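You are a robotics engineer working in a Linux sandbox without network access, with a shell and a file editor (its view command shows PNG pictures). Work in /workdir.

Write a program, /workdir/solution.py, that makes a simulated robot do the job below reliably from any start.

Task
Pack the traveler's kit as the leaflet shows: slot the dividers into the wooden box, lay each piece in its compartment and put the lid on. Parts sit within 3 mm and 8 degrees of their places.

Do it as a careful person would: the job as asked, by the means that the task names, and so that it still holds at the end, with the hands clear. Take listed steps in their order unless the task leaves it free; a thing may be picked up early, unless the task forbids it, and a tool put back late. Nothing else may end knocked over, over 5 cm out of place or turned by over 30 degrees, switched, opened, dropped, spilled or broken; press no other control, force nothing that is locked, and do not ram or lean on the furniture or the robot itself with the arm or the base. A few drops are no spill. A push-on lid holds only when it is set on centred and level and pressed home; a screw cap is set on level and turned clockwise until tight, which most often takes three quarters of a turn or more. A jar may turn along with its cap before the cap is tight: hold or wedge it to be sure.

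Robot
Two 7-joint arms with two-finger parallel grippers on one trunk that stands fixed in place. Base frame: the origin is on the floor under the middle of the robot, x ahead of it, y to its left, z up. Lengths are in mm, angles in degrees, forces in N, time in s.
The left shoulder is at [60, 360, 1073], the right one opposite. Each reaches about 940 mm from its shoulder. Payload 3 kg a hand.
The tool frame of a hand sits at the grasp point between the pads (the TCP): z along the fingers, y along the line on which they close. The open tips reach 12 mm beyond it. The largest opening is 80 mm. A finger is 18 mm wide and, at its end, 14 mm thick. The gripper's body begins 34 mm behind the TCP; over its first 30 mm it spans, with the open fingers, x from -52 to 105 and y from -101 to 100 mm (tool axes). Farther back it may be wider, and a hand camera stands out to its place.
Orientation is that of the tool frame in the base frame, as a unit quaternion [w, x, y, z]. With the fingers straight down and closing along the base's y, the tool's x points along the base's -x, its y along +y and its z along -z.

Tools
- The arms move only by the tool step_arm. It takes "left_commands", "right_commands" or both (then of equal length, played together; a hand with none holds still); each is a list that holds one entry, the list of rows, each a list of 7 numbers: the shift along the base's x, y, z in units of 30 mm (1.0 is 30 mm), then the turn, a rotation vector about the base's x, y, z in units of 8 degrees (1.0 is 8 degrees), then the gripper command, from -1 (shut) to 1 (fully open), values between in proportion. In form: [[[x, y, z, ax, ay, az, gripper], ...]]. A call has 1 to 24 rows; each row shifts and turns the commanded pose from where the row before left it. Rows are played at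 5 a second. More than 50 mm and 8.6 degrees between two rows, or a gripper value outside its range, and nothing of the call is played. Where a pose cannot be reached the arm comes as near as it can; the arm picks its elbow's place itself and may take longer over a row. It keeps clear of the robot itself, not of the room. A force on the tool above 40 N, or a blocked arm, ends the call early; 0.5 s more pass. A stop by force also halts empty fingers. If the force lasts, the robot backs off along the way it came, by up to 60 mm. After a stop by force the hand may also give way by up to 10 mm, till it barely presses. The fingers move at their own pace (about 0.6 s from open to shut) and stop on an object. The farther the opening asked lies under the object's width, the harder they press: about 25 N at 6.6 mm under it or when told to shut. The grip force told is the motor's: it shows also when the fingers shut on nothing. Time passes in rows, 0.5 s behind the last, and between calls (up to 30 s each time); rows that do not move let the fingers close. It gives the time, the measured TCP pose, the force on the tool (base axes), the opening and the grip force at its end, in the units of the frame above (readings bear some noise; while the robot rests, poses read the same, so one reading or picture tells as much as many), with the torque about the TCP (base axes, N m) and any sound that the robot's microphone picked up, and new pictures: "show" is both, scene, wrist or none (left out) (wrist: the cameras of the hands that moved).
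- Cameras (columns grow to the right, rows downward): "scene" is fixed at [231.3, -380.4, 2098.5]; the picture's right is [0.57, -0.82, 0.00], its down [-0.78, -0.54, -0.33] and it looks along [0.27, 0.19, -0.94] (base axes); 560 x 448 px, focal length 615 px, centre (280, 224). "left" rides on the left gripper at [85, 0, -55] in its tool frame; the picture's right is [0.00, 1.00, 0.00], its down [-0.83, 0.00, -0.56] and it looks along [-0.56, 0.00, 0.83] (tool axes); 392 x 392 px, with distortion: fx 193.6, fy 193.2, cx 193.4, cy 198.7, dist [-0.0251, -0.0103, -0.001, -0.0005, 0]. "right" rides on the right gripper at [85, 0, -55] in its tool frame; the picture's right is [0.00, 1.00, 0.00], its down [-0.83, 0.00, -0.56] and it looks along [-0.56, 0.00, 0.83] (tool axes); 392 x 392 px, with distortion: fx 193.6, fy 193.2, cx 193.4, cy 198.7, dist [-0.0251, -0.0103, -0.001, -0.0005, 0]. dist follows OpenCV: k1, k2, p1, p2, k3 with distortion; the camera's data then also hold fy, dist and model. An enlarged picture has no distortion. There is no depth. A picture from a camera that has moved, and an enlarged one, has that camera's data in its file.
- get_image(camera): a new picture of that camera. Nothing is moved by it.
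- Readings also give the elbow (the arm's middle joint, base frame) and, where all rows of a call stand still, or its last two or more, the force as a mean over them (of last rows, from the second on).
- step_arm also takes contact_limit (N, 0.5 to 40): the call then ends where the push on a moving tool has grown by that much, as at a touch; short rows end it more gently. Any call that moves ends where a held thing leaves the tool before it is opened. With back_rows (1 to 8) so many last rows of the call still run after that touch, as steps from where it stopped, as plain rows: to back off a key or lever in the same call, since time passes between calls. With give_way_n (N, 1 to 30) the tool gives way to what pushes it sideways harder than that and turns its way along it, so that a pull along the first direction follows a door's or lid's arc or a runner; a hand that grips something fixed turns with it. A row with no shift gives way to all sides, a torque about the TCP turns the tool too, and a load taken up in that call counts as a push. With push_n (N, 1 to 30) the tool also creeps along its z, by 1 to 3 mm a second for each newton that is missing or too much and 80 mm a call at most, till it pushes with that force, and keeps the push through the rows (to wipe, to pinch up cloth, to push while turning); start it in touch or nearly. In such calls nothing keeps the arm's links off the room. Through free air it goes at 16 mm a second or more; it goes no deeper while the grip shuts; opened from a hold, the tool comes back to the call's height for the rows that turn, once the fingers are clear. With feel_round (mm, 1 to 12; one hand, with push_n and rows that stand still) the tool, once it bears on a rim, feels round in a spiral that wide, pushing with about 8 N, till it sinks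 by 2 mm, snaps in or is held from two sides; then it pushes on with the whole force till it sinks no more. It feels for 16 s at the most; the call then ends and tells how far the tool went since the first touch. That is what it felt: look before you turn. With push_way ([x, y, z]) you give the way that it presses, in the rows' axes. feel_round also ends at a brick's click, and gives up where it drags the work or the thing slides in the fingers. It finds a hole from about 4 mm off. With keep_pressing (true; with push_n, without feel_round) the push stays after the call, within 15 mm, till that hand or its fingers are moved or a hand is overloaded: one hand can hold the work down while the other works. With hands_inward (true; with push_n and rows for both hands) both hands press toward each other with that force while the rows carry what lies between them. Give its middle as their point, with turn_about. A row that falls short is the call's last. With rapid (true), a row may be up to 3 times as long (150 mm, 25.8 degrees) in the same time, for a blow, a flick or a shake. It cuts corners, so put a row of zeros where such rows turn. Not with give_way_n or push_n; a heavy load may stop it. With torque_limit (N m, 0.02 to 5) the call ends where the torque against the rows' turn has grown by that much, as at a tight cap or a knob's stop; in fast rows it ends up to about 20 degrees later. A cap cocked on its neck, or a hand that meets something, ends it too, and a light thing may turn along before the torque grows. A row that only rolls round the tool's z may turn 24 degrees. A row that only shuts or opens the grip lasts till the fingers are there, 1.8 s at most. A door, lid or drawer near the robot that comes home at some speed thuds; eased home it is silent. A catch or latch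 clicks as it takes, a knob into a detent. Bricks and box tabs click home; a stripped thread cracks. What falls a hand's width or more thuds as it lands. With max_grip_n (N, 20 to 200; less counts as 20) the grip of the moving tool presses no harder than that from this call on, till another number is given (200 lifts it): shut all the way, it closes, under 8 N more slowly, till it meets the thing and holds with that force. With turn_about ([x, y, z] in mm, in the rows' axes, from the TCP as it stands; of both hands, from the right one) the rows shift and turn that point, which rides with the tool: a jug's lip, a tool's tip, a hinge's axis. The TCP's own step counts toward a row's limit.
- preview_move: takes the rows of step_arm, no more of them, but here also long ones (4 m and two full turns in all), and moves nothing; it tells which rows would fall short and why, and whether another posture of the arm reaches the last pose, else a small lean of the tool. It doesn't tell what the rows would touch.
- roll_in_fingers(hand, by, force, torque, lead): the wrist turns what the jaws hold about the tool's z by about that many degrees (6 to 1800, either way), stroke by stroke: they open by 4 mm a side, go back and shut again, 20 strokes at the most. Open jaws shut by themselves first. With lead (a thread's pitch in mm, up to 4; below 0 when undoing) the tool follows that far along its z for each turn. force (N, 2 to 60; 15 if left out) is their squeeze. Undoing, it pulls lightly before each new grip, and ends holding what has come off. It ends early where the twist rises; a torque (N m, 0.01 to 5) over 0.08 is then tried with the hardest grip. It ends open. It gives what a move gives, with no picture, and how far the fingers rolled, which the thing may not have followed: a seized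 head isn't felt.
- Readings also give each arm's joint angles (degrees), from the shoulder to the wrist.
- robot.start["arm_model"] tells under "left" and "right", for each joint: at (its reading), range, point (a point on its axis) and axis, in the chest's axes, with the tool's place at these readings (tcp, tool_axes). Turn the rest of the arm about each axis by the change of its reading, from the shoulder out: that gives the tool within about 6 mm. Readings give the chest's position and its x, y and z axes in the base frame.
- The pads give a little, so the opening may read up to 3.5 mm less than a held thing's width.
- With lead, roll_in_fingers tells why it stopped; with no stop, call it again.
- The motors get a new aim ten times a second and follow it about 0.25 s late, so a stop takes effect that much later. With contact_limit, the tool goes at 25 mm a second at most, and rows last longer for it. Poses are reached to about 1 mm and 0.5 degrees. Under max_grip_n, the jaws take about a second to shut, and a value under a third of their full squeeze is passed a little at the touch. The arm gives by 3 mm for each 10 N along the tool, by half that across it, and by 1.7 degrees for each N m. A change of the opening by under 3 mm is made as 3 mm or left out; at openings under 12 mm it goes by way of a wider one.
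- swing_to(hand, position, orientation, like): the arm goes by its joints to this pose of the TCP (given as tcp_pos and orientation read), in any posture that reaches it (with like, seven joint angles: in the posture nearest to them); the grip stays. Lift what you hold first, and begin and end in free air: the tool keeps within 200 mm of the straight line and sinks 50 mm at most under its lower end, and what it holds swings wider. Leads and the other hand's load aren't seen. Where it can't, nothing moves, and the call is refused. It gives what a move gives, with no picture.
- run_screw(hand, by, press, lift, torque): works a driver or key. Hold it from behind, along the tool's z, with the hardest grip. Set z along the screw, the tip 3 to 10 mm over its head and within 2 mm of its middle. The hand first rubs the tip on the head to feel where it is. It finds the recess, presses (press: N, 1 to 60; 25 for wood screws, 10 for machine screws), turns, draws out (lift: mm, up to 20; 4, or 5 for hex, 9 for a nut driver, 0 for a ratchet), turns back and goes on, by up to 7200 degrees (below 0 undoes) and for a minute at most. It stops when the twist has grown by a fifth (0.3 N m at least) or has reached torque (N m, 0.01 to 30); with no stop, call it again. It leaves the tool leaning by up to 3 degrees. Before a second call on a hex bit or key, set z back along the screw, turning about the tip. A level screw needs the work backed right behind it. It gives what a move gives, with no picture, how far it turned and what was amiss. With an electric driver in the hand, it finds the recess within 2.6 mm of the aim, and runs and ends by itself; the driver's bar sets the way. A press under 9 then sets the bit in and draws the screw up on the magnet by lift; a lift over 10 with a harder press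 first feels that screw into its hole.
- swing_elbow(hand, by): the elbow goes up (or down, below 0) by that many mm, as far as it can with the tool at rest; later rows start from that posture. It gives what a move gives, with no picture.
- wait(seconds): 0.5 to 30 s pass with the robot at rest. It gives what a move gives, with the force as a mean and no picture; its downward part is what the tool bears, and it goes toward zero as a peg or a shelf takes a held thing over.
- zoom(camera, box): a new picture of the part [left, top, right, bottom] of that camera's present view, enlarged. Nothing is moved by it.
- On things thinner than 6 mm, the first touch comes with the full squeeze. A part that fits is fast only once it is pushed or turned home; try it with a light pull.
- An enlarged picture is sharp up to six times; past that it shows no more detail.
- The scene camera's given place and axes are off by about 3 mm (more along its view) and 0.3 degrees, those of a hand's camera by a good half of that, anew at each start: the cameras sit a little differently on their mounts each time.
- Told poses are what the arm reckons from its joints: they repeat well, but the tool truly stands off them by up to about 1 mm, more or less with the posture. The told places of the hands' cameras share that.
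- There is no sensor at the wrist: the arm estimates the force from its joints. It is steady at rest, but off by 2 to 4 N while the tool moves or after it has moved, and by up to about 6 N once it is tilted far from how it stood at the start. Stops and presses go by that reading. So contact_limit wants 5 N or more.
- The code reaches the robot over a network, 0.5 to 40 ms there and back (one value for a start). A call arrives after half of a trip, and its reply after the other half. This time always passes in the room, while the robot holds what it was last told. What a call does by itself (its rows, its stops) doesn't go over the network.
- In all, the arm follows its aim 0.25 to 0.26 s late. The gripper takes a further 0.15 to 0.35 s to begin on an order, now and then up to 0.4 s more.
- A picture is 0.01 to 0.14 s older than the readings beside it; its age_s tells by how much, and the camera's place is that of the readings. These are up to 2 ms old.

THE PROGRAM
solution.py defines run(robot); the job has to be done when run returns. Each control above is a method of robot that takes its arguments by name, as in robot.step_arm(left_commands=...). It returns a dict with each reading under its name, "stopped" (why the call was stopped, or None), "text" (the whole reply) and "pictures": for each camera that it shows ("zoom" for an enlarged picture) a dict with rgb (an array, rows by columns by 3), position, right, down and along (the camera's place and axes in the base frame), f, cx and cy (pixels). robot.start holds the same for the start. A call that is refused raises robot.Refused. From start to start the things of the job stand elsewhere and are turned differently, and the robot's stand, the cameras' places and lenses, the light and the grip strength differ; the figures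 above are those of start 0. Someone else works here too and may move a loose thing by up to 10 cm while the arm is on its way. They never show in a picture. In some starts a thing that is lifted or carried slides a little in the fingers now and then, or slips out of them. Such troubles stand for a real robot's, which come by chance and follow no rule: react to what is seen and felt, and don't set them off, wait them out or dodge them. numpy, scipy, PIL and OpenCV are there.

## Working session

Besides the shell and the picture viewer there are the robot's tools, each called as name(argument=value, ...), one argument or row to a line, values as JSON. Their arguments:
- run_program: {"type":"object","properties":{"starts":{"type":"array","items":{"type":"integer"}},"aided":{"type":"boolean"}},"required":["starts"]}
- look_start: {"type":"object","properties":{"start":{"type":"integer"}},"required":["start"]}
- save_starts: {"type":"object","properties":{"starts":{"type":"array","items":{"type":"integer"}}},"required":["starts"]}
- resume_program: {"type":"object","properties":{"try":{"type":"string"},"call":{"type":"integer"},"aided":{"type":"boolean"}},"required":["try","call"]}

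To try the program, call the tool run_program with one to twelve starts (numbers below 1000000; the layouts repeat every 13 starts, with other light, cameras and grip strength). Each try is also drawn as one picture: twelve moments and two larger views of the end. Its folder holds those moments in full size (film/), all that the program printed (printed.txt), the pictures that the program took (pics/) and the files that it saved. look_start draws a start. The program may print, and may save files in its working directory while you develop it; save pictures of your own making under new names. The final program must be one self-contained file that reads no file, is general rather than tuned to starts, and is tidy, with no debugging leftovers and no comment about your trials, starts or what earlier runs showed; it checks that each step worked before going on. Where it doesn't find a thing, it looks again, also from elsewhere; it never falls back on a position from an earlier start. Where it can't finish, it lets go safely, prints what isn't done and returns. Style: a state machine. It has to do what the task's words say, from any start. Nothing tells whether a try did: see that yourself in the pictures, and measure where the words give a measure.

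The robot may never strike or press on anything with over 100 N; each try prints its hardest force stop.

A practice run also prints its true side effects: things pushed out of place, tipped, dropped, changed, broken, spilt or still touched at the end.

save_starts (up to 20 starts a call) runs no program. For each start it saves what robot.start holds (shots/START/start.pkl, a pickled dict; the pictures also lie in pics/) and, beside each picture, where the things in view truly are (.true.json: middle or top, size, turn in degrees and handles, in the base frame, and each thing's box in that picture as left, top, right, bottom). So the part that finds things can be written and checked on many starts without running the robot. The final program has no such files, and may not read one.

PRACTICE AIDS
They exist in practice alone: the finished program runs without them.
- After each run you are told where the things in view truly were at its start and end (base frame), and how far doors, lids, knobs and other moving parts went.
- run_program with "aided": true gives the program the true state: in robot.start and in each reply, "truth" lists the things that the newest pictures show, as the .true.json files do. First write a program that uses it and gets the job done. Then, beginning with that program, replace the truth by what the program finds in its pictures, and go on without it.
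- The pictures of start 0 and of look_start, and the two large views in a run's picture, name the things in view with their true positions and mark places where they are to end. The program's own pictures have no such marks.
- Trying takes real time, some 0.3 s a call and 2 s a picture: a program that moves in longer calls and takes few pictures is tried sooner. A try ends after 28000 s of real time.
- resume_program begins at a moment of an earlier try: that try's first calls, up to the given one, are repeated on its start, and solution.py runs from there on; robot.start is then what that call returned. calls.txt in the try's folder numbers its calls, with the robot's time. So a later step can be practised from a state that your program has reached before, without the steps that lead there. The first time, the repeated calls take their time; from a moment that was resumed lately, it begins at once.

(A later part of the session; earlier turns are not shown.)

```bash
cd /workdir && cat dev/p2.py
```

```text
# ----------------------------------------------------------------------------------- seeing

CAMERA_PLACE = np.array([85.0, 0.0, -55.0])
GREY = np.array([-0.02, -0.11])
GAMMA = 1.5
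HUES = {  # hue, its tolerance, least and greatest saturation, in log colour ratios
    "red": (-5, 13, 0.7, 9), "pink": (15, 17, 0.27, 0.72), "wood": (-50, 26, 0.17, 9),
    "yellow": (-67, 11, 0.3, 9), "green": (-145, 18, 0.22, 9), "teal": (180, 17, 0.3, 9),
    "blue": (130, 24, 0.2, 9),
}


def soft_step(value, width):
    return np.clip(0.5 + value / (2 * width), 0, 1)


def finger_blocks(opening):
    """The fingers as blocks (x, y, length, width, bottom, top) in the tool frame."""
    layers = ((-0.3, 15.5, -5, 13), (1, 25, -18, -5), (7, 35, -36, -18))
    return [(0, side * (opening + inner + outer) / 2, 21, outer - inner, low, high)
            for side in (-1, 1) for inner, outer, low, high in layers]


def blocked(eye, points, pose, blocks):
    """Which of the points the blocks at this pose hide from the eye."""
    back = inverse(pose)
    eye, rays = apply(back, eye), apply(back, points) - apply(back, eye)
    rays = np.where(np.abs(rays) < 1e-6, 1e-6, rays)
    hidden = np.zeros(len(points), bool)
    for x, y, length, width, bottom, top in blocks:
        first = (np.array([x - length / 2, y - width / 2, bottom]) - eye) / rays
        second = (np.array([x + length / 2, y + width / 2, top]) - eye) / rays
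        enter, leave = np.minimum(first, second).max(1), np.maximum(first, second).min(1)
        hidden |= (enter + 0.003 < leave) & (enter < 0.993) & (leave > 0)
    return hidden


class View:
    """An enlarged picture of a hand camera, with the state of that hand."""

    def __init__(self, picture, tool, opening, mount):
        self.tool, self.opening, self.mount = tool, opening, mount
        self.screens = [(tool, finger_blocks(opening))]
        self.told = np.eye(4)
        self.told[:3] = np.array([picture[k] for k in ("right", "down", "along", "position")]).T
        self.focal, self.centre = picture["f"], np.array([picture["cx"], picture["cy"]])
        light = np.log(cv2.GaussianBlur(picture["rgb"].astype(np.float32), (0, 0), 0.7) + 12)
        self.tones = np.dstack([light.mean(2), light[..., 0] - light[..., 1], light[..., 2] - light[..., 1]])
        self.size = np.array(self.tones.shape[1::-1])
        plain = self.tones[np.linalg.norm(self.tones[..., 1:] - GREY, axis=-1) < 0.16]
        self.grey = np.median(plain, axis=0) if len(plain) > 5000 else np.float32([4.8, *GREY])

    def camera(self, mount=None):
        """The camera's pose, corrected by how it truly sits on its mount."""
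        seat = self.tool @ frame(CAMERA_PLACE)
        return seat @ (self.mount if mount is None else mount) @ inverse(seat) @ self.told

    def project(self, points, mount=None):
        local = apply(inverse(self.camera(mount)), points)
        return self.focal * local[:, :2] / np.maximum(local[:, 2:], 1e-3) + self.centre

    def shows(self, points, screens=()):
        """Which points lie in the picture, clear of the fingers and of the (pose, blocks) screens."""
        pixels = self.project(points)
        seen = ((pixels > 3) & (pixels < self.size - 4)).all(1)
        for pose, blocks in [*self.screens, *screens]:
            seen[seen] = ~blocked(self.camera()[:3, 3], points[seen], pose, blocks)
        return seen

    def sample(self, pixels, image=None):
        image = self.tones if image is None else image
        count = pixels.size // 2
        rows = np.resize(np.clip(pixels, -9, 9999).astype(np.float32), (count // 1000 + 1, 1000, 2))
        values = cv2.remap(image, rows, None, cv2.INTER_LINEAR, borderMode=cv2.BORDER_REPLICATE)
        return values.reshape(-1, *image.shape[2:])[:count].reshape(pixels.shape[:-1] + image.shape[2:])

    def colour(self, name):
        """For each pixel, how much it is of that colour, from 0 to 1."""
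        chroma = self.tones[..., 1:] - self.grey[1:]
        saturation = np.linalg.norm(chroma, axis=-1)
        if name in HUES:
            hue, tolerance, least, most = HUES[name]
            off = np.abs(wrap(np.degrees(np.arctan2(chroma[..., 1], chroma[..., 0])) - hue))
            return soft_step(tolerance - off, 5) * soft_step(np.minimum(saturation - least, most - saturation), 0.06)
        return soft_step(0.2 - saturation, 0.05) * soft_step(self.tones[..., 0] - self.grey[0] - 0.25, 0.1)


def edge_profiles(view, pixels, normals, reach):
    """How sharply the picture changes along each normal, and its brightness, at every half pixel within reach."""
    steps = np.arange(-reach - 1, reach + 1.1, 0.5)
    across = pixels[:, None] + steps[:, None] * normals[:, None]
    along = normals[:, None, ::-1] * [1, -1]
    tones = sum(view.sample(across + side * along) for side in (-1.5, 0, 1.5)) / 3
    change = np.linalg.norm((tones[:, 4:] - tones[:, :-4]) * [1.0, 1.3, 1.3], axis=-1).astype(np.float32)
    return np.stack([np.maximum(change - 0.8 * cv2.blur(change, (21, 1)), 0), tones[:, 2:-2, 0], change], -1)


def facing(edges, eye):
    sight = unit(eye - edges[:, :3])
    return np.maximum((edges[:, 6:9] * sight).sum(1), (edges[:, 9:] * sight).sum(1)) > 0.06


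def edge_evidence(views, edges, place, values, screens, radius):
    """Edge profiles at the model's visible edge points, and how each value shifts these points."""
    profiles, slopes = [], []
    for view in views:
        pose, mount = place(view, values)
        points = apply(pose, edges[:, :3])
        keep = facing(edges, apply(inverse(pose), view.camera()[:3, 3])) & view.shows(points, screens(pose))
        if not keep.any():
            continue
        pixels = view.project(points[keep], mount)
        tangents = view.project(apply(pose, edges[keep, :3] + 0.1 * edges[keep, 3:6]), mount) - pixels
        normals = unit(tangents)[:, ::-1] * [1, -1]
        columns = []
        for nudge in np.eye(len(values)) * 0.01:
            pose, mount = place(view, values + nudge)
            columns.append(((view.project(apply(pose, edges[keep, :3]), mount) - pixels) * normals).sum(1) / 0.01)
        slopes.append(np.column_stack(columns))
        profiles.append(edge_profiles(view, pixels, normals, radius))
    if not slopes:
        return np.zeros(0), np.zeros(0)
    return np.vstack(profiles), np.vstack(slopes)


def best_shift(profiles, slopes, ranges):
    """The change of the values, within their ranges, that lays most model points on edges."""
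    random = np.random.default_rng(0)
    strength = profiles / (profiles + 0.06)
    count, middle = len(profiles), profiles.shape[1] // 2
    scale = np.minimum(np.sqrt((slopes ** 2).mean(0)) * ranges, middle / 2)
    trials = random.uniform(-1, 1, (2500, len(ranges)))
    trials[0] = 0
    for blur in np.geomspace(max(scale.max() / 10, 1.0), 0.6, 5):
        smooth = cv2.GaussianBlur(strength, (0, 1), 2 * blur)
        index = np.rint(2 * (trials * ranges) @ slopes.T).astype(int) + middle
        scores = smooth[np.arange(count), np.clip(index, 0, 2 * middle)].mean(1)
        best = trials[np.argsort(-scores)[:60]]
        spread = random.normal(size=(1200, len(ranges))) * np.minimum(blur / np.maximum(scale, 1e-6), 0.4)
        trials = np.clip(np.vstack([best, np.tile(best, (20, 1)) + spread]), -1, 1)
    return best[0] * ranges


def align(views, edges, place, ranges, screens=lambda pose: ()):
    """Finds the values for which place(view, values) -> (pose, mount) lays the edges on the pictures.

    Returns them with the share of the visible edge points that the pictures bear out.
    """
    ranges = np.asarray(ranges, float)
    values = np.zeros(len(ranges))
    for radius, share in ((60, 1.0), (24, 0.25)):
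        profiles, slopes = edge_evidence(views, edges, place, values, screens, radius)
        if len(slopes) < 10:
            return values, 0.0
        values += best_shift(profiles[..., 0], slopes, share * ranges)
    for radius in (3, 2, 2):
        profiles, slopes = edge_evidence(views, edges, place, values, screens, radius)
        if len(slopes) < 10:
            return values, 0.0
        sharpness, light, change = profiles.transpose(2, 0, 1)
        strength = sharpness.max(1) / (sharpness.max(1) + 0.06)
        change = change * np.exp(GAMMA * (light - light[:, :1]))  # in log tones an edge shifts to its dark side
        peaks = np.maximum(change - 0.7 * change.max(1, keepdims=True), 0) + 1e-9
        offsets = peaks @ np.linspace(-radius, radius, peaks.shape[1]) / peaks.sum(1)
        change = np.zeros(len(values))
        for _ in range(4):
            weights = strength ** 2 / (1 + ((offsets - slopes @ change) / 0.6) ** 2)
            stiffness = 4 / ranges ** 2
            change = np.linalg.solve(slopes.T @ (slopes * weights[:, None]) + np.diag(stiffness),
                                     slopes.T @ (weights * offsets) - stiffness * values)
        values += change
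    borne = (np.abs(offsets - slopes @ change) < 1.0) & (strength > 0.33)
    stakes = slopes[:, :2] ** 2
    return values, float(min(borne.mean(), 1.5 * (borne @ stakes / stakes.sum(0)).min()))


CELL = 2.0
CORNER = np.array([480.0, -720.0])
SHAPE = (280, 560)


def cell_points(z):
    return at_height(grid(np.arange(SHAPE[0]), np.arange(SHAPE[1])) * CELL + CORNER, z)


def cells_of(points):
    """The index of the cells in which the points lie."""
    cells = np.rint((points[..., :2] - CORNER) / CELL).astype(int).clip(0, np.array(SHAPE) - 1)
    return cells[..., 0], cells[..., 1]


def paint(raster, outline, value, corner=CORNER, cell=CELL):
    corners = np.rint((outline[:, :2] - corner)[:, ::-1] / cell * 16).astype(np.int32)
    return cv2.fillPoly(raster, [corners], float(value), shift=4)


def footprint(name, pose, margin=0.0):
    return apply(pose, at_height(KINDS[name].outline(margin), 0))[:, :2]


def colour_map(views, colour, z):
    """How much of that colour the pictures show in each cell of the level plane at z."""
    points = cell_points(z)
    total, count = np.zeros((2, len(points)), np.float32)
    for view in views:
        seen = view.shows(points)
        total[seen] += view.sample(view.project(points[seen]), view.colour(colour))
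        count += seen
    return (total / np.maximum(count, 1)).reshape(SHAPE)


def search(views, kind, allowed, base=TABLE):
    """The level pose, with its middle in an allowed cell, at which the patches match best, and the match."""
    maps = {colour: colour_map(views, colour, base + kind.face) for colour in {p[1] for p in kind.patches}}
    half = int(max(np.linalg.norm(p[0], axis=1).max() for p in kind.patches) / CELL) + 2
    best = (-np.inf, None)
    for yaw in np.arange(0, kind.turn, 3 if kind.size[0] > 100 else 7.5) if kind.turn else [0.0]:
        match = 0
        for colour, plane in maps.items():
            weights = np.zeros((2 * half + 1,) * 2, np.float32)
            for outline, _, weight in [p for p in kind.patches if p[1] == colour]:
                paint(weights, apply(frame(yaw=yaw), at_height(outline, 0)), weight, -half * CELL)
            for weight in set(np.unique(weights)) - {0}:
                weights[weights == weight] /= (weights == weight).sum()
            match = match + cv2.filter2D(plane, -1, weights, borderType=cv2.BORDER_CONSTANT)
        match = np.where(allowed, match, -9)
        cell = np.unravel_index(match.argmax(), SHAPE)
        if match[cell] > best[0]:
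            best = float(match[cell]), frame((*(CORNER + CELL * np.array(cell)), base), yaw)
    return best[1], best[0]


def border(plane, starts, towards, sideways):
    """The line through one of the starts past which the plane's value rises most, as a pose and the rise.

    The pose's x points across the line, in about the direction towards.
    """
    best = (-np.inf, None)
    for yaw in towards + np.arange(-12, 12.1, 1.0):
        offsets = apply(frame(yaw=yaw), grid([-10, -6, -2, 2, 6, 10], sideways, [0]))[:, :2]
        values = plane[cells_of(starts[:, None] + offsets)].reshape(len(starts), 2, -1).mean(2)
        rise = values[:, 1] - values[:, 0]
        if rise.max() > best[0]:
            best = float(rise.max()), frame((*starts[rise.argmax()], TABLE), yaw)
    return best[1], best[0]


def box_model(fittings):
    """The edges and blocks of the box with these dividers in it."""
    edges, blocks = [KINDS["box"].edges], list(WALLS)
    for name in fittings:
        place, length = PLACES[name], KINDS[name].size[0]
        top = rim(oblong(length, 3), 22, 4).reshape(-1, 4, 3) @ place[:3, :3].T
        edges.append(top.reshape(-1, 12) + np.pad(place[:3, 3], (0, 9)))
        blocks.append(block(*np.abs(place[:2, :2] @ (length, 3)), FLOOR + 22, *place[:2, 3]))
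    return np.vstack(edges), blocks


def fit(views, name, pose, shift=4.0, turn=4.0, rise=0.0, lean=0.0, screens=(), fittings=()):
    """The pose near the given one that fits the pictures best, and how well it does.

    shift and lean may be pairs: along and across the thing, and lengthwise and sideways.
    """
    edges, own = box_model(fittings) if name == "box" else (KINDS[name].edges, [])
    ranges = np.array([*np.broadcast_to(shift, 2), rise, turn, *np.broadcast_to(lean, 2)], float)
    middle = frame((0, 0, KINDS[name].face))

    def place(_, values):
        change = np.zeros(6)
        change[ranges > 0] = values
        return pose @ middle @ frame(change[:3], *change[3:]) @ inverse(middle), None

    values, quality = align(views, edges, place, ranges[ranges > 0], lambda at: [(at, own), *screens])
    return place(None, values)[0], quality


def fit_held(views, name, tool, held):
    """Like fit for a thing in the jaws, where it can only slide and pivot between the pads. Poses are the tool's."""
    ranges = [6, 6, 6, 1.2, 4 if name == "lid" else 0.5]

    def place(_, values):
        return tool @ frame((values[0], values[3], values[1]), 0, values[2]) @ held @ frame(yaw=values[4]), None

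    values, quality = align(views, KINDS[name].edges, place, ranges)
    return inverse(tool) @ place(None, values)[0], quality


def end_sign(views, name, pose):
    """Above 0 if the pictures show the thing lying this way round, below 0 if the other way."""
    def evidence(at):
        if name == "stamp box":  # the stamp at +x is the bluer one
            lines = [grid(span(5, 16, 1), span(-9, 9, 1), [16])]
            measure = lambda tones: tones[:, 2].mean() + 0.5 * tones[:, 1].mean()
        else:
            lines = KINDS[name].marks
            measure = lambda tones: np.abs(tones[4:] - 2 * tones[2:-2] + tones[:-4]).mean()
        screens = [(at, WALLS)] if name == "box" else []
        values = [measure(view.sample(view.project(apply(at, line)))) for view in views for line in lines
                  if view.shows(apply(at, line), screens).all()]
        return np.mean(values) if values else np.nan
    return float(np.nan_to_num(evidence(pose) - evidence(pose @ frame(yaw=180))))


def seal_turn(view, pose):
    """By how much a tin's seal is turned from this pose, told by the lobes of its wax."""
    rays = heading(np.arange(360))[:, None] * np.arange(18.8, 14, -0.1)[:, None] + (0, 0, 13.7)
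    tones = view.sample(view.project(apply(pose, rays.reshape(-1, 3)))).reshape(360, -1, 3)
    saturation = np.linalg.norm(tones[..., 1:] - view.grey[1:], axis=-1)
    wax = np.maximum.accumulate(saturation > np.percentile(saturation, [15, 85]).mean(), axis=1)
    likeness = np.fft.rfft(wax.sum(1)) * np.fft.rfft(SEAL).conj()
    likeness[:3] = 0  # size, centring and slant say nothing about the turn
    return float(np.fft.irfft(likeness).argmax())


def identify(views, name, pose, shift, screens=()):
    """Like fit, but also finds which way round the thing lies."""
    if "tin" in name:
        for _ in range(2):
            pose, _ = fit(views, name, pose, shift, 0, screens=screens)
            pose = pose @ frame(yaw=seal_turn(views[0], pose))
        return fit(views, name, pose, 2, 0, screens=screens)
    if name == "key":
        tries = [fit(views, name, pose @ frame(yaw=yaw), shift, 8, 1.5, screens=screens) for yaw in (0, 180)]
        return max(tries, key=lambda found: found[1])
    pose, quality = fit(views, name, pose, shift, 6 if KINDS[name].turn else 0, screens=screens)
    if (KINDS[name].marks or name == "stamp box") and end_sign(views, name, pose) < 0:
        pose = pose @ frame(yaw=180)
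    return pose, quality


def calibrate(views, name, pose):
    """From pictures of one thing with the hand turned differently: its pose and how the camera truly sits."""
    def place(_, values):
        return pose @ frame((*values[:2], 0), values[2]), frame(values[3:6], *values[6:])

    own = WALLS if name == "box" else []
    values, quality = align(views, KINDS[name].edges, place, [5, 5, 2, 7, 7, 7, 0.5, 0.5, 0.5], lambda at: [(at, own)])
    return *place(None, values), quality
```

```bash
cd /workdir && cat dev/p3.py
```

```text
# --------------------------------------------------------------------------------- planning

SHOULDERS = {"left": np.array([60.0, 360.0, 1073.0]), "right": np.array([60.0, -360.0, 1073.0])}
UPPER_ARM, FOREARM, ELBOW_CRANK = 326.5, 392.5, 12.1
WRIST_OFFSET, HAND_LENGTH = 88.0, 207.0
WRIST_MIDDLE, WRIST_RANGE = {"left": 45.0, "right": -45.0}, 164.0
FINGERS_DOWN = np.diag([-1.0, 1.0, -1.0])
TIP, PAD = 12.0, 5.0
WALL_GAP = 24.0
DRAG_OPENING = 14.0

HOLDS = {  # how far the fingertips reach down from a thing's top, and how far over its place it is let go
    "bee tin": (9, 10), "tree tin": (9, 10), "teal tape": (7, 6), "red tape": (8, 1),
    "stamp box": (6, 9), "pink tickets": (6, 9), "manila tags": (6, 12), "key": (6.5, 2),
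    **{name: (11, 0) for name in DIVIDERS},
}


def tool_poses(tips, yaws, tilts=0.0):
    """Poses with the pads over the tips and their lowest edge at that height; tilt is about the closing line."""
    yaws, tilts, _ = np.broadcast_arrays(np.atleast_1d(yaws), tilts, np.atleast_2d(tips)[:, 0])
    tools = np.tile(np.eye(4), (len(yaws), 1, 1))
    turns = Rotation.from_euler("ZY", np.column_stack([yaws, -tilts]), degrees=True)
    tools[:, :3, :3] = turns.as_matrix() @ FINGERS_DOWN
    tools[:, :3, 3] = tips - PAD * tools[:, :3, 2] * [1, 1, 0]
    tools[:, 2, 3] += -TIP * tools[:, 2, 2] + 9 * np.abs(tools[:, 2, 0])
    return tools


def wrist_of(hand, tools):
    """With the elbow up: the wrist's centre, the last joint's turn from the middle of its range, the forearm's roll."""
    axis = tools[..., :3, 2]
    flange = tools[..., :3, 3] - HAND_LENGTH * axis - SHOULDERS[hand]
    forearm = unit(flange * [1, 1, 0])
    for share in (1, 0.6, 0.6, 0.6, 0):
        out = unit(forearm - (forearm * axis).sum(-1, keepdims=True) * axis)
        centre = flange - WRIST_OFFSET * out
        far = np.linalg.norm(centre, axis=-1, keepdims=True)
        bend = np.arccos(np.clip((far ** 2 + FOREARM ** 2 - UPPER_ARM ** 2) / (2 * far * FOREARM), -1, 1))
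        slope = np.arcsin(centre[..., 2:] / far) - bend - np.radians(ELBOW_CRANK)
        ahead = unit(centre * [1, 1, 0])
        forearm = forearm + share * (ahead * np.cos(slope) + UP * np.sin(slope) - forearm)
    turn = np.degrees(np.arctan2((out * tools[..., :3, 1]).sum(-1), -(out * tools[..., :3, 0]).sum(-1)))
    roll = np.degrees(np.arccos(np.clip((np.cross(axis, out) * np.cross(ahead, UP)).sum(-1), -1, 1)))
    return centre + SHOULDERS[hand], wrap(turn - WRIST_MIDDLE[hand]), roll


def strain(hand, tools, spare=0.0):
    """How hard the poses are for the arm: 0 where they are easy, infinite where they are out of its range."""
    centre, turn, roll = wrist_of(hand, tools)
    slack = UPPER_ARM + FOREARM - np.linalg.norm(centre - SHOULDERS[hand], axis=-1)
    play = WRIST_RANGE - np.abs(turn)
    cost = np.maximum(1 - slack / 15, 0) + np.maximum(1 - play / 60, 0) + roll / 100
    return np.where((slack > 1 + spare) & (play > 10 + spare + roll / 3) & (roll < 50), cost, np.inf)


def hand_points(opening):
    """Points on the surface of the hand, in the tool frame."""
    def shell(x, y, z):
        points = grid(span(*x, 6), span(*y, 6), span(*z, 6))
        return points[np.isin(points[:, 0], x) | np.isin(points[:, 1], y) | (points[:, 2] == z[1])]

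    finger = grid(span(-9, 9, 4.5), span(0, 1, 0.34), span(-34, TIP, 4))
    finger[:, 1] = opening / 2 + finger[:, 1] * (14.3 + 0.6 * np.maximum(-3.7 - finger[:, 2], 0))
    link = [at_height(disc(96), z) for z in (-110, -150, -210)]
    return np.vstack([finger, finger * [1, -1, 1], shell((-22, 22), (-101, 101), (-76, -34)),
                      shell((-52, -22), (-16, 16), (-80, -44)), shell((22, 108), (-22, 22), (-80, -45)),
                      grid([-30, 30], [-98, 98], [-90, -110]), grid([-25, 25], [-95], [-110, -150]), *link])


def clear(relief, hand, tools, opening):
    """Which poses keep the hand and the wrist above the relief."""
    def above(points):
        return (points[..., 2] > relief[cells_of(points)]).all(-1)

    points = hand_points(opening) @ tools[:, :3, :3].transpose(0, 2, 1) + tools[:, None, :3, 3]
    ball = 62 * unit(grid([-1, 0, 1], [-1, 0, 1], [-1, 0]))
    return above(points) & above(wrist_of(hand, tools)[0][:, None] + ball)


@dataclass
class Move:
    """One way to move a thing: where the tool takes it and where it leaves it."""
    hand: str
    take: np.ndarray
    leave: np.ndarray
    opening: float
    cost: float
    twist: float = 0.0


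class World:
    """Where the things were last seen, and what the arms can do with them from there."""

    def __init__(self, poses, borders):
        self.poses, self.borders = poses, borders
        points = cell_points(TABLE)
        past = {side: apply(inverse(pose), points)[:, 0].reshape(SHAPE) for side, pose in borders.items()}
        self.inset = -np.max(list(past.values()), axis=0)
        self.room = np.float32(TABLE + 1 + np.clip(1.5 * (past["far"] + 4), 0, 300) + 999 * (past["right"] > WALL_GAP))

    def having(self, **poses):
        """A copy in which some things stand elsewhere, or with None are gone."""
        other = copy.copy(self)
        other.poses = {name: pose for name, pose in {**self.poses, **poses}.items() if pose is not None}
        return other

    def without(self, *names):
        return self.having(**dict.fromkeys(names))

    def place(self, name):
        return self.poses["box"] @ PLACES[name]

    def relief(self, margin):
        """For each cell, the height that the hand has to keep above."""
        solids = []
        for name, pose in self.poses.items():
            for x, y, length, width, bottom, top in KINDS[name].blocks:
                grown = length + 2 * margin, width + 2 * margin
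                outline = disc(grown[0]) if KINDS[name].round else oblong(*grown, x, y)
                corners = apply(pose, np.vstack([at_height(outline, bottom), at_height(outline, top)]))
                solids.append((corners[:, 2].max() + 2, cv2.convexHull(np.float32(corners[:, :2]))[:, 0]))
        relief = np.zeros(SHAPE, np.float32)
        for top, outline in sorted(solids, key=lambda solid: solid[0]):
            paint(relief, outline, top)
        return np.maximum(relief, self.room)

    def effort(self, hand, tools, opening, spare=0.0):
        """The strain of the poses, raised where the hand passes close to something and infinite where it hits."""
        cost = strain(hand, tools, spare)
        for margin, penalty in ((2.5 + spare / 2, np.inf), (7, 0.7)):
            open_ones = np.flatnonzero(np.isfinite(cost))
            if len(open_ones):
                cost[open_ones[~clear(self.relief(margin), hand, tools[open_ones], opening)]] += penalty
        return cost

    def packing(self, name, spare=0.0):
        """The best way to take a thing straight to its place in the box, or None."""
        holds, opening = packing_holds(name)
        takes = (np.array([self.poses[name] @ frame(yaw=yaw) for yaw in own_turns(name)])[:, None] @ holds).reshape(-1, 4, 4)
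        leaves = np.tile(self.place(name) @ holds, (len(takes) // len(holds), 1, 1))
        under = [LIES_ON[name]] if name in LIES_ON and inside(self.poses["box"], self.poses[name]) else []
        ground = self.poses[name][2, 3] if under else TABLE
        takes[:, 2, 3] += np.maximum(ground + 1.2 - lowest_tip(takes), 0)
        moves = []
        for hand in hands_for(name):
            cost = self.without(*self.poses).effort(hand, leaves, opening, spare) + np.abs(takes[:, 2, 0]) * 5
            open_ones = np.isfinite(cost)
            cost[open_ones] += self.without(name, *under).effort(hand, takes[open_ones], opening, spare)
            best = cost.argmin()
            moves += [Move(hand, takes[best], leaves[best], opening, cost[best])] * bool(np.isfinite(cost[best]))
        return min(moves, key=lambda move: move.cost, default=None)

    def fetching(self, name, spare=0.0):
        """The ways to take a piece off the table, however awkward, as (cost, tool, opening, twist), best first.

        twist is how far the closing jaws will turn the piece.
        """
        kind, pose, ways = KINDS[name], self.poses[name], []
        length, width, height = kind.size
        if kind.round:
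            sides = [(np.arange(0, 360, 10), 0, length + 10, (-5, 0, 5))]
        elif name == "key":
            sides = [(np.array([0, 180]), 0, 22, (-8, 0, 8))]
        else:
            sides = [(turn + np.array([0, 180]), twist,
                      across / np.cos(np.radians(twist)) + 18 * np.tan(np.radians(abs(twist))) + 10,
                      span(-along / 2 + 11, along / 2 - 11, 12) if twist == 0 else (-5, 0, 5))
                     for turn, along, across in ((0, length, width), (90, width, length))
                     for twist in (0, -12, 12, -24, 24, -36, 36)]
        others = self.without(name)
        for turns, twist, opening, offsets in sides:
            if opening > 80:
                continue
            turn, tilt, offset, depth = grid(turns + twist, np.arange(-45, 46, 3), offsets, (0, 4)).T
            tip = max(pose[2, 3] + height - 13, TABLE + 2.5) if name != "key" else max(pose[2, 3] - 2, TABLE + 1.2)
            tips = at_height(pose[:2, 3] + offset[:, None] * heading(yaw_of(pose) + turn)[:, :2], tip)
            tips[:, 2] += depth * (name != "key")
            tools = tool_poses(tips, yaw_of(pose) + turn, tilt)
            cost = np.abs(tilt) / 12 + np.abs(offset) / (6 if kind.round else 20) + depth / 8 + abs(twist) / 12
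            cost += strain("right", tools, spare)
            chosen = np.argsort(cost)[:500]
            chosen = chosen[np.isfinite(cost[chosen])]
            cost = cost[chosen] + others.effort("right", tools[chosen], opening, spare)
            ways += [(c, tool, opening, twist) for c, tool in zip(cost, tools[chosen]) if np.isfinite(c)]
        return sorted(ways, key=lambda way: way[0])

    def staging(self, name, later=None):
        """A way to move a piece to a free spot from which it can be packed, or None.

        later is the box's pose to come, whose way there has to stay free.
        """
        ways = self.fetching(name)
        if not ways:
            return None
        cost, take, opening, twist = ways[0]
        held = inverse(take) @ self.poses[name] @ frame(yaw=twist)
        others = self.without(name)
        then = others if later is None else others.having(box=later)
        free = np.uint8((others.relief(0) < TABLE + 2) & (self.inset > 0))
        for pose in [] if later is None else between(self.poses["box"], later):
            paint(free, footprint("box", pose), 0)
        room = cv2.distanceTransform(free, cv2.DIST_L2, 5)[::5, ::5].ravel() * CELL - KINDS[name].size[0] / 2
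        spots = cell_points(TABLE).reshape(*SHAPE, 3)[::5, ::5].reshape(-1, 3)
        far = np.linalg.norm(spots[:, :2] - SHOULDERS["right"][:2], axis=1)
        merit = np.minimum(room, 45) - 0.05 * np.linalg.norm(spots - self.poses[name][:3, 3], axis=1)
        merit[(room < 14) | (far > 785) | (far < 570 + 4 * lean_of(take)) | (spots[:, 1] > 0)] = -np.inf
        for _ in range(90):
            spot = spots[merit.argmax()]
            if not np.isfinite(merit.max()):
                break
            merit[np.linalg.norm(spots - spot, axis=1) < 20] = -np.inf
            turns = np.array([0, -15, 15, -30, 30] + ([] if lean_of(take) > 10 else [-60, 60, -90, 90, -135, 135]))
            turns = turns + bearing("right", spot) - bearing("right", take[:3, 3])
            poses = np.array([frame(spot, yaw_of(self.poses[name]) + twist + turn) for turn in turns])
            leaves = poses @ inverse(held)
            leaves[:, 2, 3] += np.maximum(TABLE + 1.5 - lowest_tip(leaves), 0)
            costs = others.effort("right", leaves, opening, 3) + np.arange(len(turns)) * 0.05
            for i in np.argsort(costs)[:4]:
                if np.isfinite(costs[i]) and then.having(**{name: poses[i]}).packing(name, 5):
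                    return Move("right", take, leaves[i], opening, cost + costs[i], twist)
        return None

    def dragging(self, name, goals):
        """The best way to draw a piece by its top, with the fingertips, to one of the goals, or None."""
        pose, others = self.poses[name], self.without(name)
        yaws, tilts = grid(np.arange(0, 360, 15), np.arange(0, 41, 5)).T
        takes = tool_poses((0, 0, 0), yaw_of(pose) + yaws)
        outwards = tilts[:, None] * heading(bearing("right", pose[:3, 3]) - 90)
        takes[:, :3, :3] = rotation_matrix(outwards) @ takes[:, :3, :3]
        corners = grid([-9, 9], [-21, 21], [TIP]) @ takes[:, :3, :3].transpose(0, 2, 1)
        lowest = corners[..., 2:] < corners[..., 2:].min(1, keepdims=True) + 1
        takes[:, :3, 3] = apply(pose, (0, 0, KINDS[name].size[2])) - (corners * lowest).sum(1) / lowest.sum(1)
        cost = tilts / 12 + others.effort("right", takes, DRAG_OPENING)
        takes, cost = takes[np.isfinite(cost)], cost[np.isfinite(cost)]
        for goal in goals if len(takes) else ():
            halfway, leaves = (at @ inverse(pose) @ takes for at in between(pose, goal, 3)[1:])
            total = cost + sum(others.effort("right", tools, DRAG_OPENING) for tools in (halfway, leaves)) / 2
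            total[np.abs(wrist_of("right", takes)[1] - wrist_of("right", leaves)[1]) > 190] = np.inf
            best = total.argmin()
            if np.isfinite(total[best]):
                return Move("right", takes[best], leaves[best], DRAG_OPENING, total[best])
        return None

    def pulling(self, name):
        """A way to draw a piece that the jaws can't get round out into the open, or None."""
        pose = self.poses[name]
        taken = (self.without(name).relief(3) > TABLE + 2) | (self.inset < 0)
        room = cv2.distanceTransform(np.uint8(~taken), cv2.DIST_L2, 5) * CELL
        goals = []
        for length, way in grid((45, 70, 100, 140), np.arange(0, 360, 10)):
            goal = shifted(pose, length * heading(way))
            ahead = [footprint(name, at) for at in between(pose, goal, 8)[1:]]
            far = reach_to(goal)
            if not taken[cells_of(np.array(ahead))].any() and far < max(reach_to(pose) - 15, 780):
                space = min(room[cells_of(goal[:2, 3])], 80) + min(goal[1, 3] - self.borders["right"][1, 3], 120)
                goals.append((length / 3 + max(far - 780, 0) - space, goal))
        return self.dragging(name, [goal for _, goal in sorted(goals, key=lambda entry: entry[0])[:6]])

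    def blocker(self, name):
        """A loose piece that has to go before this thing can be moved, or None."""
        box, place = self.poses["box"], self.poses[name][:3, 3]
        loose = [other for other in PIECES if other != name and other in self.poses and not inside(box, self.poses[other])]
        loose.sort(key=lambda other: np.linalg.norm(self.poses[other][:3, 3] - place) + 200 * (other == "key"))
        for count in range(1, len(loose) + 1):
            then = self.without(*loose[:count])
            if then.packing(name) or name in PIECES and (then.staging(name) or then.pulling(name)):
                return next((other for other in loose[count - 1::-1] if self.fetching(other)), None)
        return None

    def sliding(self, goal):
        """The best way to pull the box by a wall to the goal, or None."""
        box = self.poses["box"]
        spots = [(x, 70.5 * side, 0) for x in (-80, -40, 0, 40, 80) for side in (-1, 1)]
        spots += [(115.5 * side, y, 90) for y in (-35, 0, 35) for side in (-1, 1)]
        spots = np.vstack([spots, spots + np.array([0, 0, 180])])
        holds = tool_poses(at_height(spots[:, :2], RIM - 11), spots[:, 2])
        takes, leaves = box @ holds, goal @ holds
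        pull = unit(leaves[:, :2, 3] - takes[:, :2, 3])
        arm = takes[:, :2, 3] - box[:2, 3]
        cost = np.abs(arm[:, 0] * pull[:, 1] - arm[:, 1] * pull[:, 0]) / 60 + np.linalg.norm(arm, axis=1) / 100
        cost += self.without("box").effort("right", takes, 24) + self.without("box").effort("right", leaves, 24)
        cost[np.abs(wrist_of("right", takes)[1] - wrist_of("right", leaves)[1]) > 120] = np.inf
        best = cost.argmin()
        return Move("right", takes[best], leaves[best], 24, cost[best]) if np.isfinite(cost[best]) else None

    def serves(self, names, spare=0.0):
        """Whether, with the box where it is, each of these things can be got to its place."""
        return all(self.packing(name, spare) for name in names if name not in PIECES) and not self.hindered(names, spare)

    def hindered(self, names, spare=0.0):
        """The pieces among these that can't be taken or can't be laid in, whatever other pieces are cleared away."""
        def able(name):
            laying = strain("right", self.place(name) @ packing_holds(name)[0], spare).min()
            alone = self.without(*(other for other in PIECES if other != name))
            return np.isfinite(laying) and (alone.packing(name) or alone.fetching(name) or alone.pulling(name))
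        return [name for name in names if name in PIECES and not able(name)]

    def box_goal(self, names):
        """Where to pull the box so that it serves these things, with the pieces to clear away first, or None."""
        box = self.poses["box"]
        steps = grid(np.arange(-152, 81, 8), np.arange(-140, 141, 10), np.arange(-45, 46, 5))
        goals = np.tile(box, (len(steps), 1, 1))
        goals[:, :3, :3] = Rotation.from_euler("z", steps[:, 2], degrees=True).as_matrix() @ box[:3, :3]
        goals[:, :2, 3] += steps[:, :2]
        way = np.linalg.norm(steps[:, :2], axis=1)
        cost = way / 100 + np.abs(steps[:, 2]) / 50 + 0.5 * (way > 47) + 0.5 * (np.abs(steps[:, 2]) > 27)
        for name in names:
            holds = packing_holds(name)[0]
            starts = np.array([self.poses[name] @ frame(yaw=yaw) @ holds for yaw in own_turns(name)])
            open_ones = np.flatnonzero(np.isfinite(cost))
            least = np.full(len(open_ones), np.inf)
            for hand in hands_for(name):
                for hold in holds[np.isfinite(strain(hand, starts)).any(0) | (name in PIECES)]:
                    leaves = goals[open_ones] @ (PLACES[name] @ hold)
                    least = np.minimum(least, strain(hand, leaves, 5) + 5 * abs(hold[2, 0]))
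            cost[open_ones] += least * (0.5 if name == "lid" else 0.15)
        steps, goals, cost = (array[np.isfinite(cost)] for array in (steps, goals, cost))
        corners = goals[:, None, :3, :3] @ at_height(KINDS["box"].outline(), 0)[..., None]
        cost[self.inset[cells_of(corners[..., 0] + goals[:, None, :3, 3])].min(1) < 12] = np.inf
        in_way = {name: swept(box, steps, name, pose) for name, pose in self.poses.items()
                  if name != "box" and not inside(box, pose)}
        for name, hit in in_way.items():
            cost[hit] += 1.5 if name in PIECES and name != "key" and self.fetching(name) else np.inf
        for _ in range(60):
            if not len(cost) or not np.isfinite(cost.min()):
                break
            best = cost.argmin()
            cleared = [name for name, hit in in_way.items() if hit[best]]
            then = self.having(box=goals[best], **dict.fromkeys(cleared))
            rest = [name for name in names if name not in cleared]
            if all(then.packing(name, 3) for name in rest if name not in PIECES):
                stuck = then.hindered(rest, 3)
                if "key" not in stuck and all(self.fetching(name) for name in stuck) and self.without(*cleared).sliding(goals[best]):
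                    return goals[best], cleared + stuck
            cost[(np.abs(steps - steps[best]) < (9, 11, 6)).all(1)] = np.inf
        return None


def bearing(hand, point):
    return float(np.degrees(np.arctan2(*(point[1::-1] - SHOULDERS[hand][1::-1]))))


def reach_to(pose):
    return float(np.linalg.norm(pose[:2, 3] - SHOULDERS["right"][:2]))


def lowest_tip(tools):
    return tools[..., 2, 3] + TIP * tools[..., 2, 2] - 9 * np.abs(tools[..., 2, 0])


def inside(box, pose):
    return bool((np.abs(apply(inverse(box), pose[:3, 3])[:2]) < (118, 73)).all())


def between(start, end, count=6):
    turn = wrap(yaw_of(end) - yaw_of(start))
    return [frame(start[:3, 3] + share * (end[:3, 3] - start[:3, 3]), yaw_of(start) + share * turn)
            for share in np.linspace(0, 1, count)]


def swept(box, steps, name, pose):
    """For each step (x, y, turn) of the box, whether it comes too close to that thing on its way."""
    points = apply(pose, rim(KINDS[name].outline(), 0, 8)[:, :3])[:, :2] - box[:2, 3]
    points = np.vstack([points, footprint(name, pose)[:4] - box[:2, 3]])

    def gap(moved):
        way = heading(yaw_of(box) + moved[:, 2])
        x, y = (points - moved[:, None, :2]).transpose(2, 0, 1)
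        along, across = x * way[:, :1] + y * way[:, 1:2], y * way[:, :1] - x * way[:, 1:2]
        return np.maximum(np.abs(along) - 118.5, np.abs(across) - 73.5).min(1)

    least = min(8.0, gap(np.zeros((1, 3)))[0] - 1.5)
    return np.any([gap(steps * share) < least for share in (0.15, 0.3, 0.5, 0.75, 1)], axis=0)


def hands_for(name):
    return ("left", "right") if name == "lid" else ("right",)


def own_turns(name):
    """The turns that leave a thing looking the same."""
    if "tape" in name:
        return np.arange(0, 360, 15)
    return (0, 180) if "short" in name or name == "lid" else (0,)


def packing_holds(name):
    """The tool poses, in a thing's own frame, with which it can be set into the box, and the opening for them."""
    length, width, height = KINDS[name].size
    if name == "lid":
        yaws, tilts = grid(np.arange(0, 360, 10), (0, -8, -16, -22, -28, -34)).T
        return tool_poses((0, 0, KNOB_TOP - 16), yaws, tilts), KNOB + 16
    tip = height - HOLDS[name][0]
    if name in DIVIDERS:
        yaws, tilts = grid((0, 180), (0, -6, 6, -12, -18)).T
        return tool_poses(heading(yaws) * (86 - length / 2) + (0, 0, tip), yaws, tilts), 16
    if KINDS[name].round:
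        return tool_poses((0, 0, tip), (45, 135, 225, 315)), length + 10
    return tool_poses((1 if name == "key" else 0, 0, tip), (0, 180)), 14 if name == "key" else width + 10
```

```bash
cd /workdir && cat dev/p4.py dev/dbg.py
```

```text
# ----------------------------------------------------------------------------------- an arm

CAMERA_AXES = np.array([[0, 1, 0], [-0.8264, 0, -0.5632], [-0.5632, 0, 0.8264]])
PICTURE = 392
ELBOW_LEAN = {"left": 0.0, "right": -8.0}
CARRY = TABLE + RIM + 24


class Setback(Exception):
    """A step did not work; the job may still go on after a new look."""


class Arm:
    """One arm with its gripper and its camera."""

    def __init__(self, robot, hand):
        self.robot, self.hand = robot, hand
        self.lens = robot.start["pictures"][hand]
        self.mount, self.calibrated = np.eye(4), False
        self.read(robot.start)
        self.aim, self.opening, self.aim_known = self.pose, 80.0, True

    def read(self, reply):
        w, x, y, z = reply[f"{self.hand}_orientation"]
        self.pose = frame(reply[f"{self.hand}_tcp_pos"])
        self.pose[:3, :3] = Rotation.from_quat([x, y, z, w]).as_matrix()
        self.width = reply[f"{self.hand}_width"]
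        self.force = np.array(reply[f"{self.hand}_ft_force"])
        self.joints = reply[f"{self.hand}_joint angles"]

    def play(self, poses, **options):
        """Leads the tool through the poses, and returns why it was stopped, if it was."""
        poses = [self.aim, *poses]
        rows = [[*(b[:3, 3] - a[:3, 3]) / 30, *rotation_vector(b[:3, :3] @ a[:3, :3].T) / 8, self.opening / 40 - 1]
                for a, b in zip(poses, poses[1:])]
        for first in range(0, len(rows), 24):
            commands = {f"{self.hand}_commands": [np.round(rows[first:first + 24], 5).tolist()]}
            reply = self.robot.step_arm(**commands, **options)
            self.read(reply)
            if reply["stopped"]:
                self.aim, self.aim_known = self.pose, False
                return reply["stopped"]
        self.aim = poses[-1]
        return None

    def path(self, goal, step, turn):
        """Poses on the straight way to the goal that keep the last joint within its range."""
        start = self.aim
        change = goal[:3, :3] @ start[:3, :3].T
        *_, z, w = Rotation.from_matrix(change).as_quat()
        natural = bearing(self.hand, goal[:3, 3]) - bearing(self.hand, start[:3, 3])
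        natural -= wrist_of(self.hand, goal)[1] - wrist_of(self.hand, start)[1]
        yaw = natural + wrap(np.degrees(2 * np.arctan2(z, w)) - natural)
        lean = rotation_vector(rotation_matrix(-yaw * UP) @ change)
        way = goal[:3, 3] - start[:3, 3]
        count = int(np.ceil(1.25 * max(np.linalg.norm(way) / step, np.hypot(yaw, np.linalg.norm(lean)) / turn, 0.1)))
        shares = np.linspace(0, 1, count + 1)[1:]
        poses = []
        for share in shares - 0.25 * np.sin(2 * np.pi * shares) / (2 * np.pi):
            pose = shifted(start, share * way)
            pose[:3, :3] = rotation_matrix(share * yaw * UP) @ rotation_matrix(share * lean) @ start[:3, :3]
            poses.append(pose)
        return poses

    def follow(self, poses):
        stopped = self.play(poses)
        if stopped:
            raise Setback(f"the {self.hand} arm was stopped: {stopped}")

    def move(self, goal, step=40.0, turn=8.0):
        """A straight move through free air."""
        self.follow(self.path(goal, step, turn))
        if not self.aim_known:
            self.aim_known = True
            miss = self.pose[:3, 3] - self.aim[:3, 3]
            twist = rotation_vector(self.pose[:3, :3] @ self.aim[:3, :3].T)
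            self.aim = shifted(self.aim, miss - miss.clip(-0.4, 0.4))
            self.aim[:3, :3] = rotation_matrix(twist - twist.clip(-0.3, 0.3)) @ self.aim[:3, :3]

    def touch(self, goal, force=8.0, step=4.0):
        """A slow straight move that ends where it meets something; returns how far short of the goal."""
        way = unit(goal[:3, 3] - self.aim[:3, 3])
        for _ in range(2):  # the force is only an estimate, so a touch counts once it is felt again
            if not self.play(self.path(goal, step, 2.0), contact_limit=force):
                break
            self.aim = shifted(goal, way * ((self.pose[:3, 3] - goal[:3, 3]) @ way))
        return float((goal[:3, 3] - self.pose[:3, 3]) @ way)

    def press(self, goal, force):
        """Presses down with that force, and keeps it up on the way to the goal."""
        poses = [self.aim] * 5 + self.path(goal, 4.0, 3.0) + [goal] * 2
        self.play(poses, push_n=force, push_way=[0, 0, -1])
        self.aim, self.aim_known = self.pose, False

    def rise(self, by, step=20.0):
        self.move(shifted(self.aim, by * UP), step)

    def grip(self, opening, rows=1):
        self.opening = min(opening, 80.0)
        self.play([self.aim] * rows)
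        return self.width

    def tuck_elbow(self):
        """Turning the tool swings the elbow out sideways; this brings it back, leaning a little off the wall."""
        change = ELBOW_LEAN[self.hand] - self.joints[2]
        if abs(change) > 9:
            x, y, z, w = Rotation.from_matrix(self.aim[:3, :3]).as_quat()
            like = self.joints + change * np.array([-0.8, 0, 1, 0, -0.8, 0, 0.4])
            try:
                self.read(self.robot.swing_to(hand=self.hand, position=self.aim[:3, 3].tolist(),
                                              orientation=[w, x, y, z], like=like.tolist()))
            except self.robot.Refused:
                pass

    def travel(self, goal, wall, step=40.0):
        """Goes up clear of everything, across and down to the goal; turns only well away from wall and leaflet."""
        start = self.aim
        level = max(aloft(start)[2, 3], aloft(goal)[2, 3], min(start[2, 3], goal[2, 3]))
        stops = [shifted(pose, max(level - pose[2, 3], 0) * UP) for pose in (start, goal)]
        if np.linalg.norm(rotation_vector(goal[:3, :3] @ start[:3, :3].T)) > 12:
            inner = [pose.copy() for pose in stops]
            for pose in inner:
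                pose[:2, 3] = min(pose[0, 3], 810), max(pose[1, 3], wall + 200)
            stops[1:1] = inner
        for stop in stops:
            if not np.allclose(stop, self.aim, atol=1e-3):
                poses = self.path(stop, step, 8.0)
                for leg in np.array_split(poses, len(poses) // 14 + 1):
                    self.move(leg[-1], step)
                    self.tuck_elbow()
        if not np.allclose(goal, self.aim, atol=1e-3):
            self.move(goal, step)

    def look(self, points=None, margin=0.15):
        """A picture enlarged so that the points just fit in, or the whole view."""
        low, side = np.zeros(2), PICTURE
        if points is not None:
            local = (apply(inverse(self.pose), points) - CAMERA_PLACE) @ CAMERA_AXES.T
            pixels = self.lens["f"] * local[:, :2] / np.maximum(local[:, 2:], 1) + [self.lens["cx"], self.lens["cy"]]
            pixels = pixels.clip(0, PICTURE)
            side = int(np.clip(np.ptp(pixels, axis=0).max() * (1 + 2 * margin), PICTURE / 6, PICTURE))
            low = ((pixels.min(0) + pixels.max(0) - side) / 2).clip(0, PICTURE - side)
        return self.zoom(*low, side)

    def zoom(self, left, top, side):
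        box = [int(left), int(top), int(left) + side, int(top) + side]
        picture = self.robot.zoom(camera=self.hand, box=box)["pictures"]["zoom"]
        return View(picture, self.pose, self.width, self.mount)


def aloft(tool):
    """The pose raised, if need be, till the hand and what it may hold pass over the box."""
    lowest = min(apply(tool, hand_points(40))[:, 2].min() - 5, lowest_tip(tool) - 12)
    return shifted(tool, max(CARRY - lowest, 0) * UP)



# ======== development logging ========
import pickle, traceback, time as _time
_LOG = {'pics': [], 'fits': []}
_NOW = {'truth': None, 't': 0}
_f = open('log.txt', 'w')
def _p(*a):
    print('%6.1f' % _NOW['t'], *a, file=_f, flush=True)
_TN = {'box':'keepsake box','lid':'keepsake box lid','divider rest':'divider rest','key rest':'key rest','long divider':'long divider','first short divider':'short divider','second short divider':'short divider','bee tin':'bee seal tin','tree tin':'tree seal tin','teal tape':'teal washi tape','stamp box':'postage stamp box','pink tickets':'pink ticket bundle','manila tags':'manila tag bundle','red tape':'red washi tape','key':'little brass key'}
_OUT = []
def print(*a, file=None, flush=False):
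    import builtins
    if file is None:
        _p('>>', *a); _OUT.append(('%.0f ' % _NOW['t'] if 'Setb' in str(a[0]) else '') + ' '.join(map(str, a))[:110])
    else: builtins.print(*a, file=file, flush=flush)
class _Spy:
    def __init__(s, r): s.r = r; s.start = r.start; s.Refused = r.Refused; s.n = 0
    def __getattr__(s, k):
        def call(**kw):
            try: rep = getattr(s.r, k)(**kw); s.n += 1
            except s.Refused as e: _p('REFUSED', k, e); raise
            _NOW['t'] = rep.get('t', _NOW['t'])
            if rep.get('truth'): _NOW['truth'] = rep['truth']
            if k not in ('zoom', 'preview_move'):
                h = kw.get('hand') or ('left' if 'left_commands' in kw else 'right')
                rows = kw.get(h + '_commands', [[]])[0]
                w, x, y, z = rep[h + '_orientation']; R = Rotation.from_quat([x, y, z, w]).as_matrix()
                _p(f"#{s.n} {k[:5]} {h[0]} n{len(rows)}", rep[h + '_tcp_pos'], 'yaw %.1f lean %.1f' % (np.degrees(np.arctan2(-R[0, 1], R[1, 1])), lean_of(R)), 'w', rep[h + '_width'], 'F', rep[h + '_ft_force'], 'q', np.round([*rep[h + '_joint angles'], rep[h + '_elbow'][1]]).astype(int).tolist(), {a: b for a, b in kw.items() if 'commands' not in a and a not in ('hand', 'position', 'orientation', 'like')} or '', rep['stopped'] or '', [l for l in rep['text'].split('\n') if 'sound' in l or 'heard' in l] or '')
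            return rep
        return call
_vi = View.__init__
def _vinit(s, picture, tool, opening, mount):
    _vi(s, picture, tool, opening, mount); s.id = len(_LOG['pics'])
    d = {k: v for k, v in picture.items() if k != 'rgb'}
    d.update(png=cv2.imencode('.png', picture['rgb'])[1], tcp=tool[:3, 3].copy(), R=tool[:3, :3].copy(), w=opening, truth=_NOW['truth'], t=_NOW['t'])
    _LOG['pics'].append(d)
View.__init__ = _vinit
_fit = fit
_QUIET = [0]
def _tr(name, pose, views):
    c = apply(pose, (0, 0, KINDS[name].size[2] / 2))
    L = [t for t in (_LOG['pics'][views[-1].id]['truth'] or []) if t['name'] == _TN.get(name) and 'size' in t]
    if not L: return ''
    t = min(L, key=lambda t: np.linalg.norm(c - t['centre']))
    return 'err %s %.1f tilt %s' % (np.round(c - t['centre'], 1), wrap(yaw_of(pose) - t['yaw']), t['tilt'])
def _rec(kind, views, name, pose, out, q, a, k):
    _LOG['fits'].append(dict(kind=kind, name=name, views=[v.id for v in views], mount=views[0].mount.copy(), init=pose, out=out, q=q, a=a, k=k))
    d = inverse(pose) @ out
    _p(f"  {kind}{len(_LOG['fits'])-1} {name} v{[v.id for v in views]} q{q:.2f}", np.round(out[:3, 3], 1), '%.1f/%.1f' % (yaw_of(out), lean_of(out)), 'moved', np.round(d[:3, 3], 1), '%.1f' % yaw_of(d), _tr(name, out, views))
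def fit(views, name, pose, *a, **k):
    out, q = _fit(views, name, pose, *a, **k)
    if not _QUIET[0]: _rec('fit', views, name, pose, out, q, a, k)
    return out, q
_fh = fit_held
def fit_held(views, name, tool, held, *a, **k):
    out, q = _fh(views, name, tool, held, *a, **k)
    _rec('held', views, name, tool @ held, tool @ out, q, a, k)
    _LOG['fits'][-1].update(tool=tool, held=held)
    d = out @ inverse(held); _p('     slip xyz', np.round(d[:3, 3], 1), 'pitch %.1f' % rotation_vector(d[:3, :3])[1])
    return out, q
_identify = identify
def identify(views, name, pose, *a, **k):
    _QUIET[0] += 1
    try: out, q = _identify(views, name, pose, *a, **k)
    finally: _QUIET[0] -= 1
    _rec('ident', views, name, pose, out, q, a, k)
    return out, q
_fd = Packer.find_dividers
def _find(s, *a, **k):
    _QUIET[0] += 1
    try: r = _fd(s, *a, **k)
    finally: _QUIET[0] -= 1
    _p('  dividers', {n[:5]: np.round([*p[:2, 3], yaw_of(p)]).tolist() for n, p in r.items()}); return r
Packer.find_dividers = _find
_es = end_sign
def end_sign(views, name, pose):
    v = _es(views, name, pose); _p('  sign', name, round(v, 3)); return v
_cal = calibrate
def calibrate(views, name, pose):
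    r = _cal(views, name, pose); _p('  cal', np.round(r[1][:3, 3], 2), np.round(rotation_vector(r[1][:3, :3]), 2), round(r[2], 2), _tr(name, r[0], views)); return r
def _wrap_state(n):
    f = getattr(Packer, n)
    def g(s):
        _p('STATE', n, s.name or '')
        try: return f(s)
        except Setback as e: _p('SETBACK', e); raise
    g.__name__ = n; setattr(Packer, n, g)
_src = [n for n in Packer.__dict__ if callable(Packer.__dict__[n]) and Packer.__dict__[n].__code__.co_argcount == 1 and not (Packer.__dict__[n].__code__.co_flags & 12) and n not in ('park','glance','packed','follow_piece','follow_divider','place_of_held','hover','set_down') and not n.startswith('_')]
for _n in _src: _wrap_state(_n)
MOST_SETBACKS = 6
_mp = Packer.measure_packed
def _mp2(s, name, place):
    off = _mp(s, name, place)
    if off is None: print(name[:6], 'unseen')
    else:
        _p('  off', name, off[:3, 3].round(1), '%.1f lean %.1f' % (yaw_of(off), lean_of(off)))
        if name in PIECES and (np.hypot(*off[:2, 3]) > 1.95 or abs(yaw_of(off)) > 5.2): print('%.0f' % _NOW['t'], name[:4], off[:2, 3].round(1), round(yaw_of(off)))
    return off
Packer.measure_packed = _mp2
_run = run
def run(robot):
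    import builtins
    t0 = _time.process_time()
    try: (globals().get('experiment') or _run)(_Spy(robot))
    except Exception:
        _p(traceback.format_exc()); _OUT.append(traceback.format_exc()[-300:])
    finally:
        pickle.dump(_LOG, open('log.pkl', 'wb'))
        builtins.print('\n'.join(_OUT)[-1200:]); builtins.print('pics', len(_LOG['pics']), 'cpu %.0f' % (_time.process_time() - t0))
```

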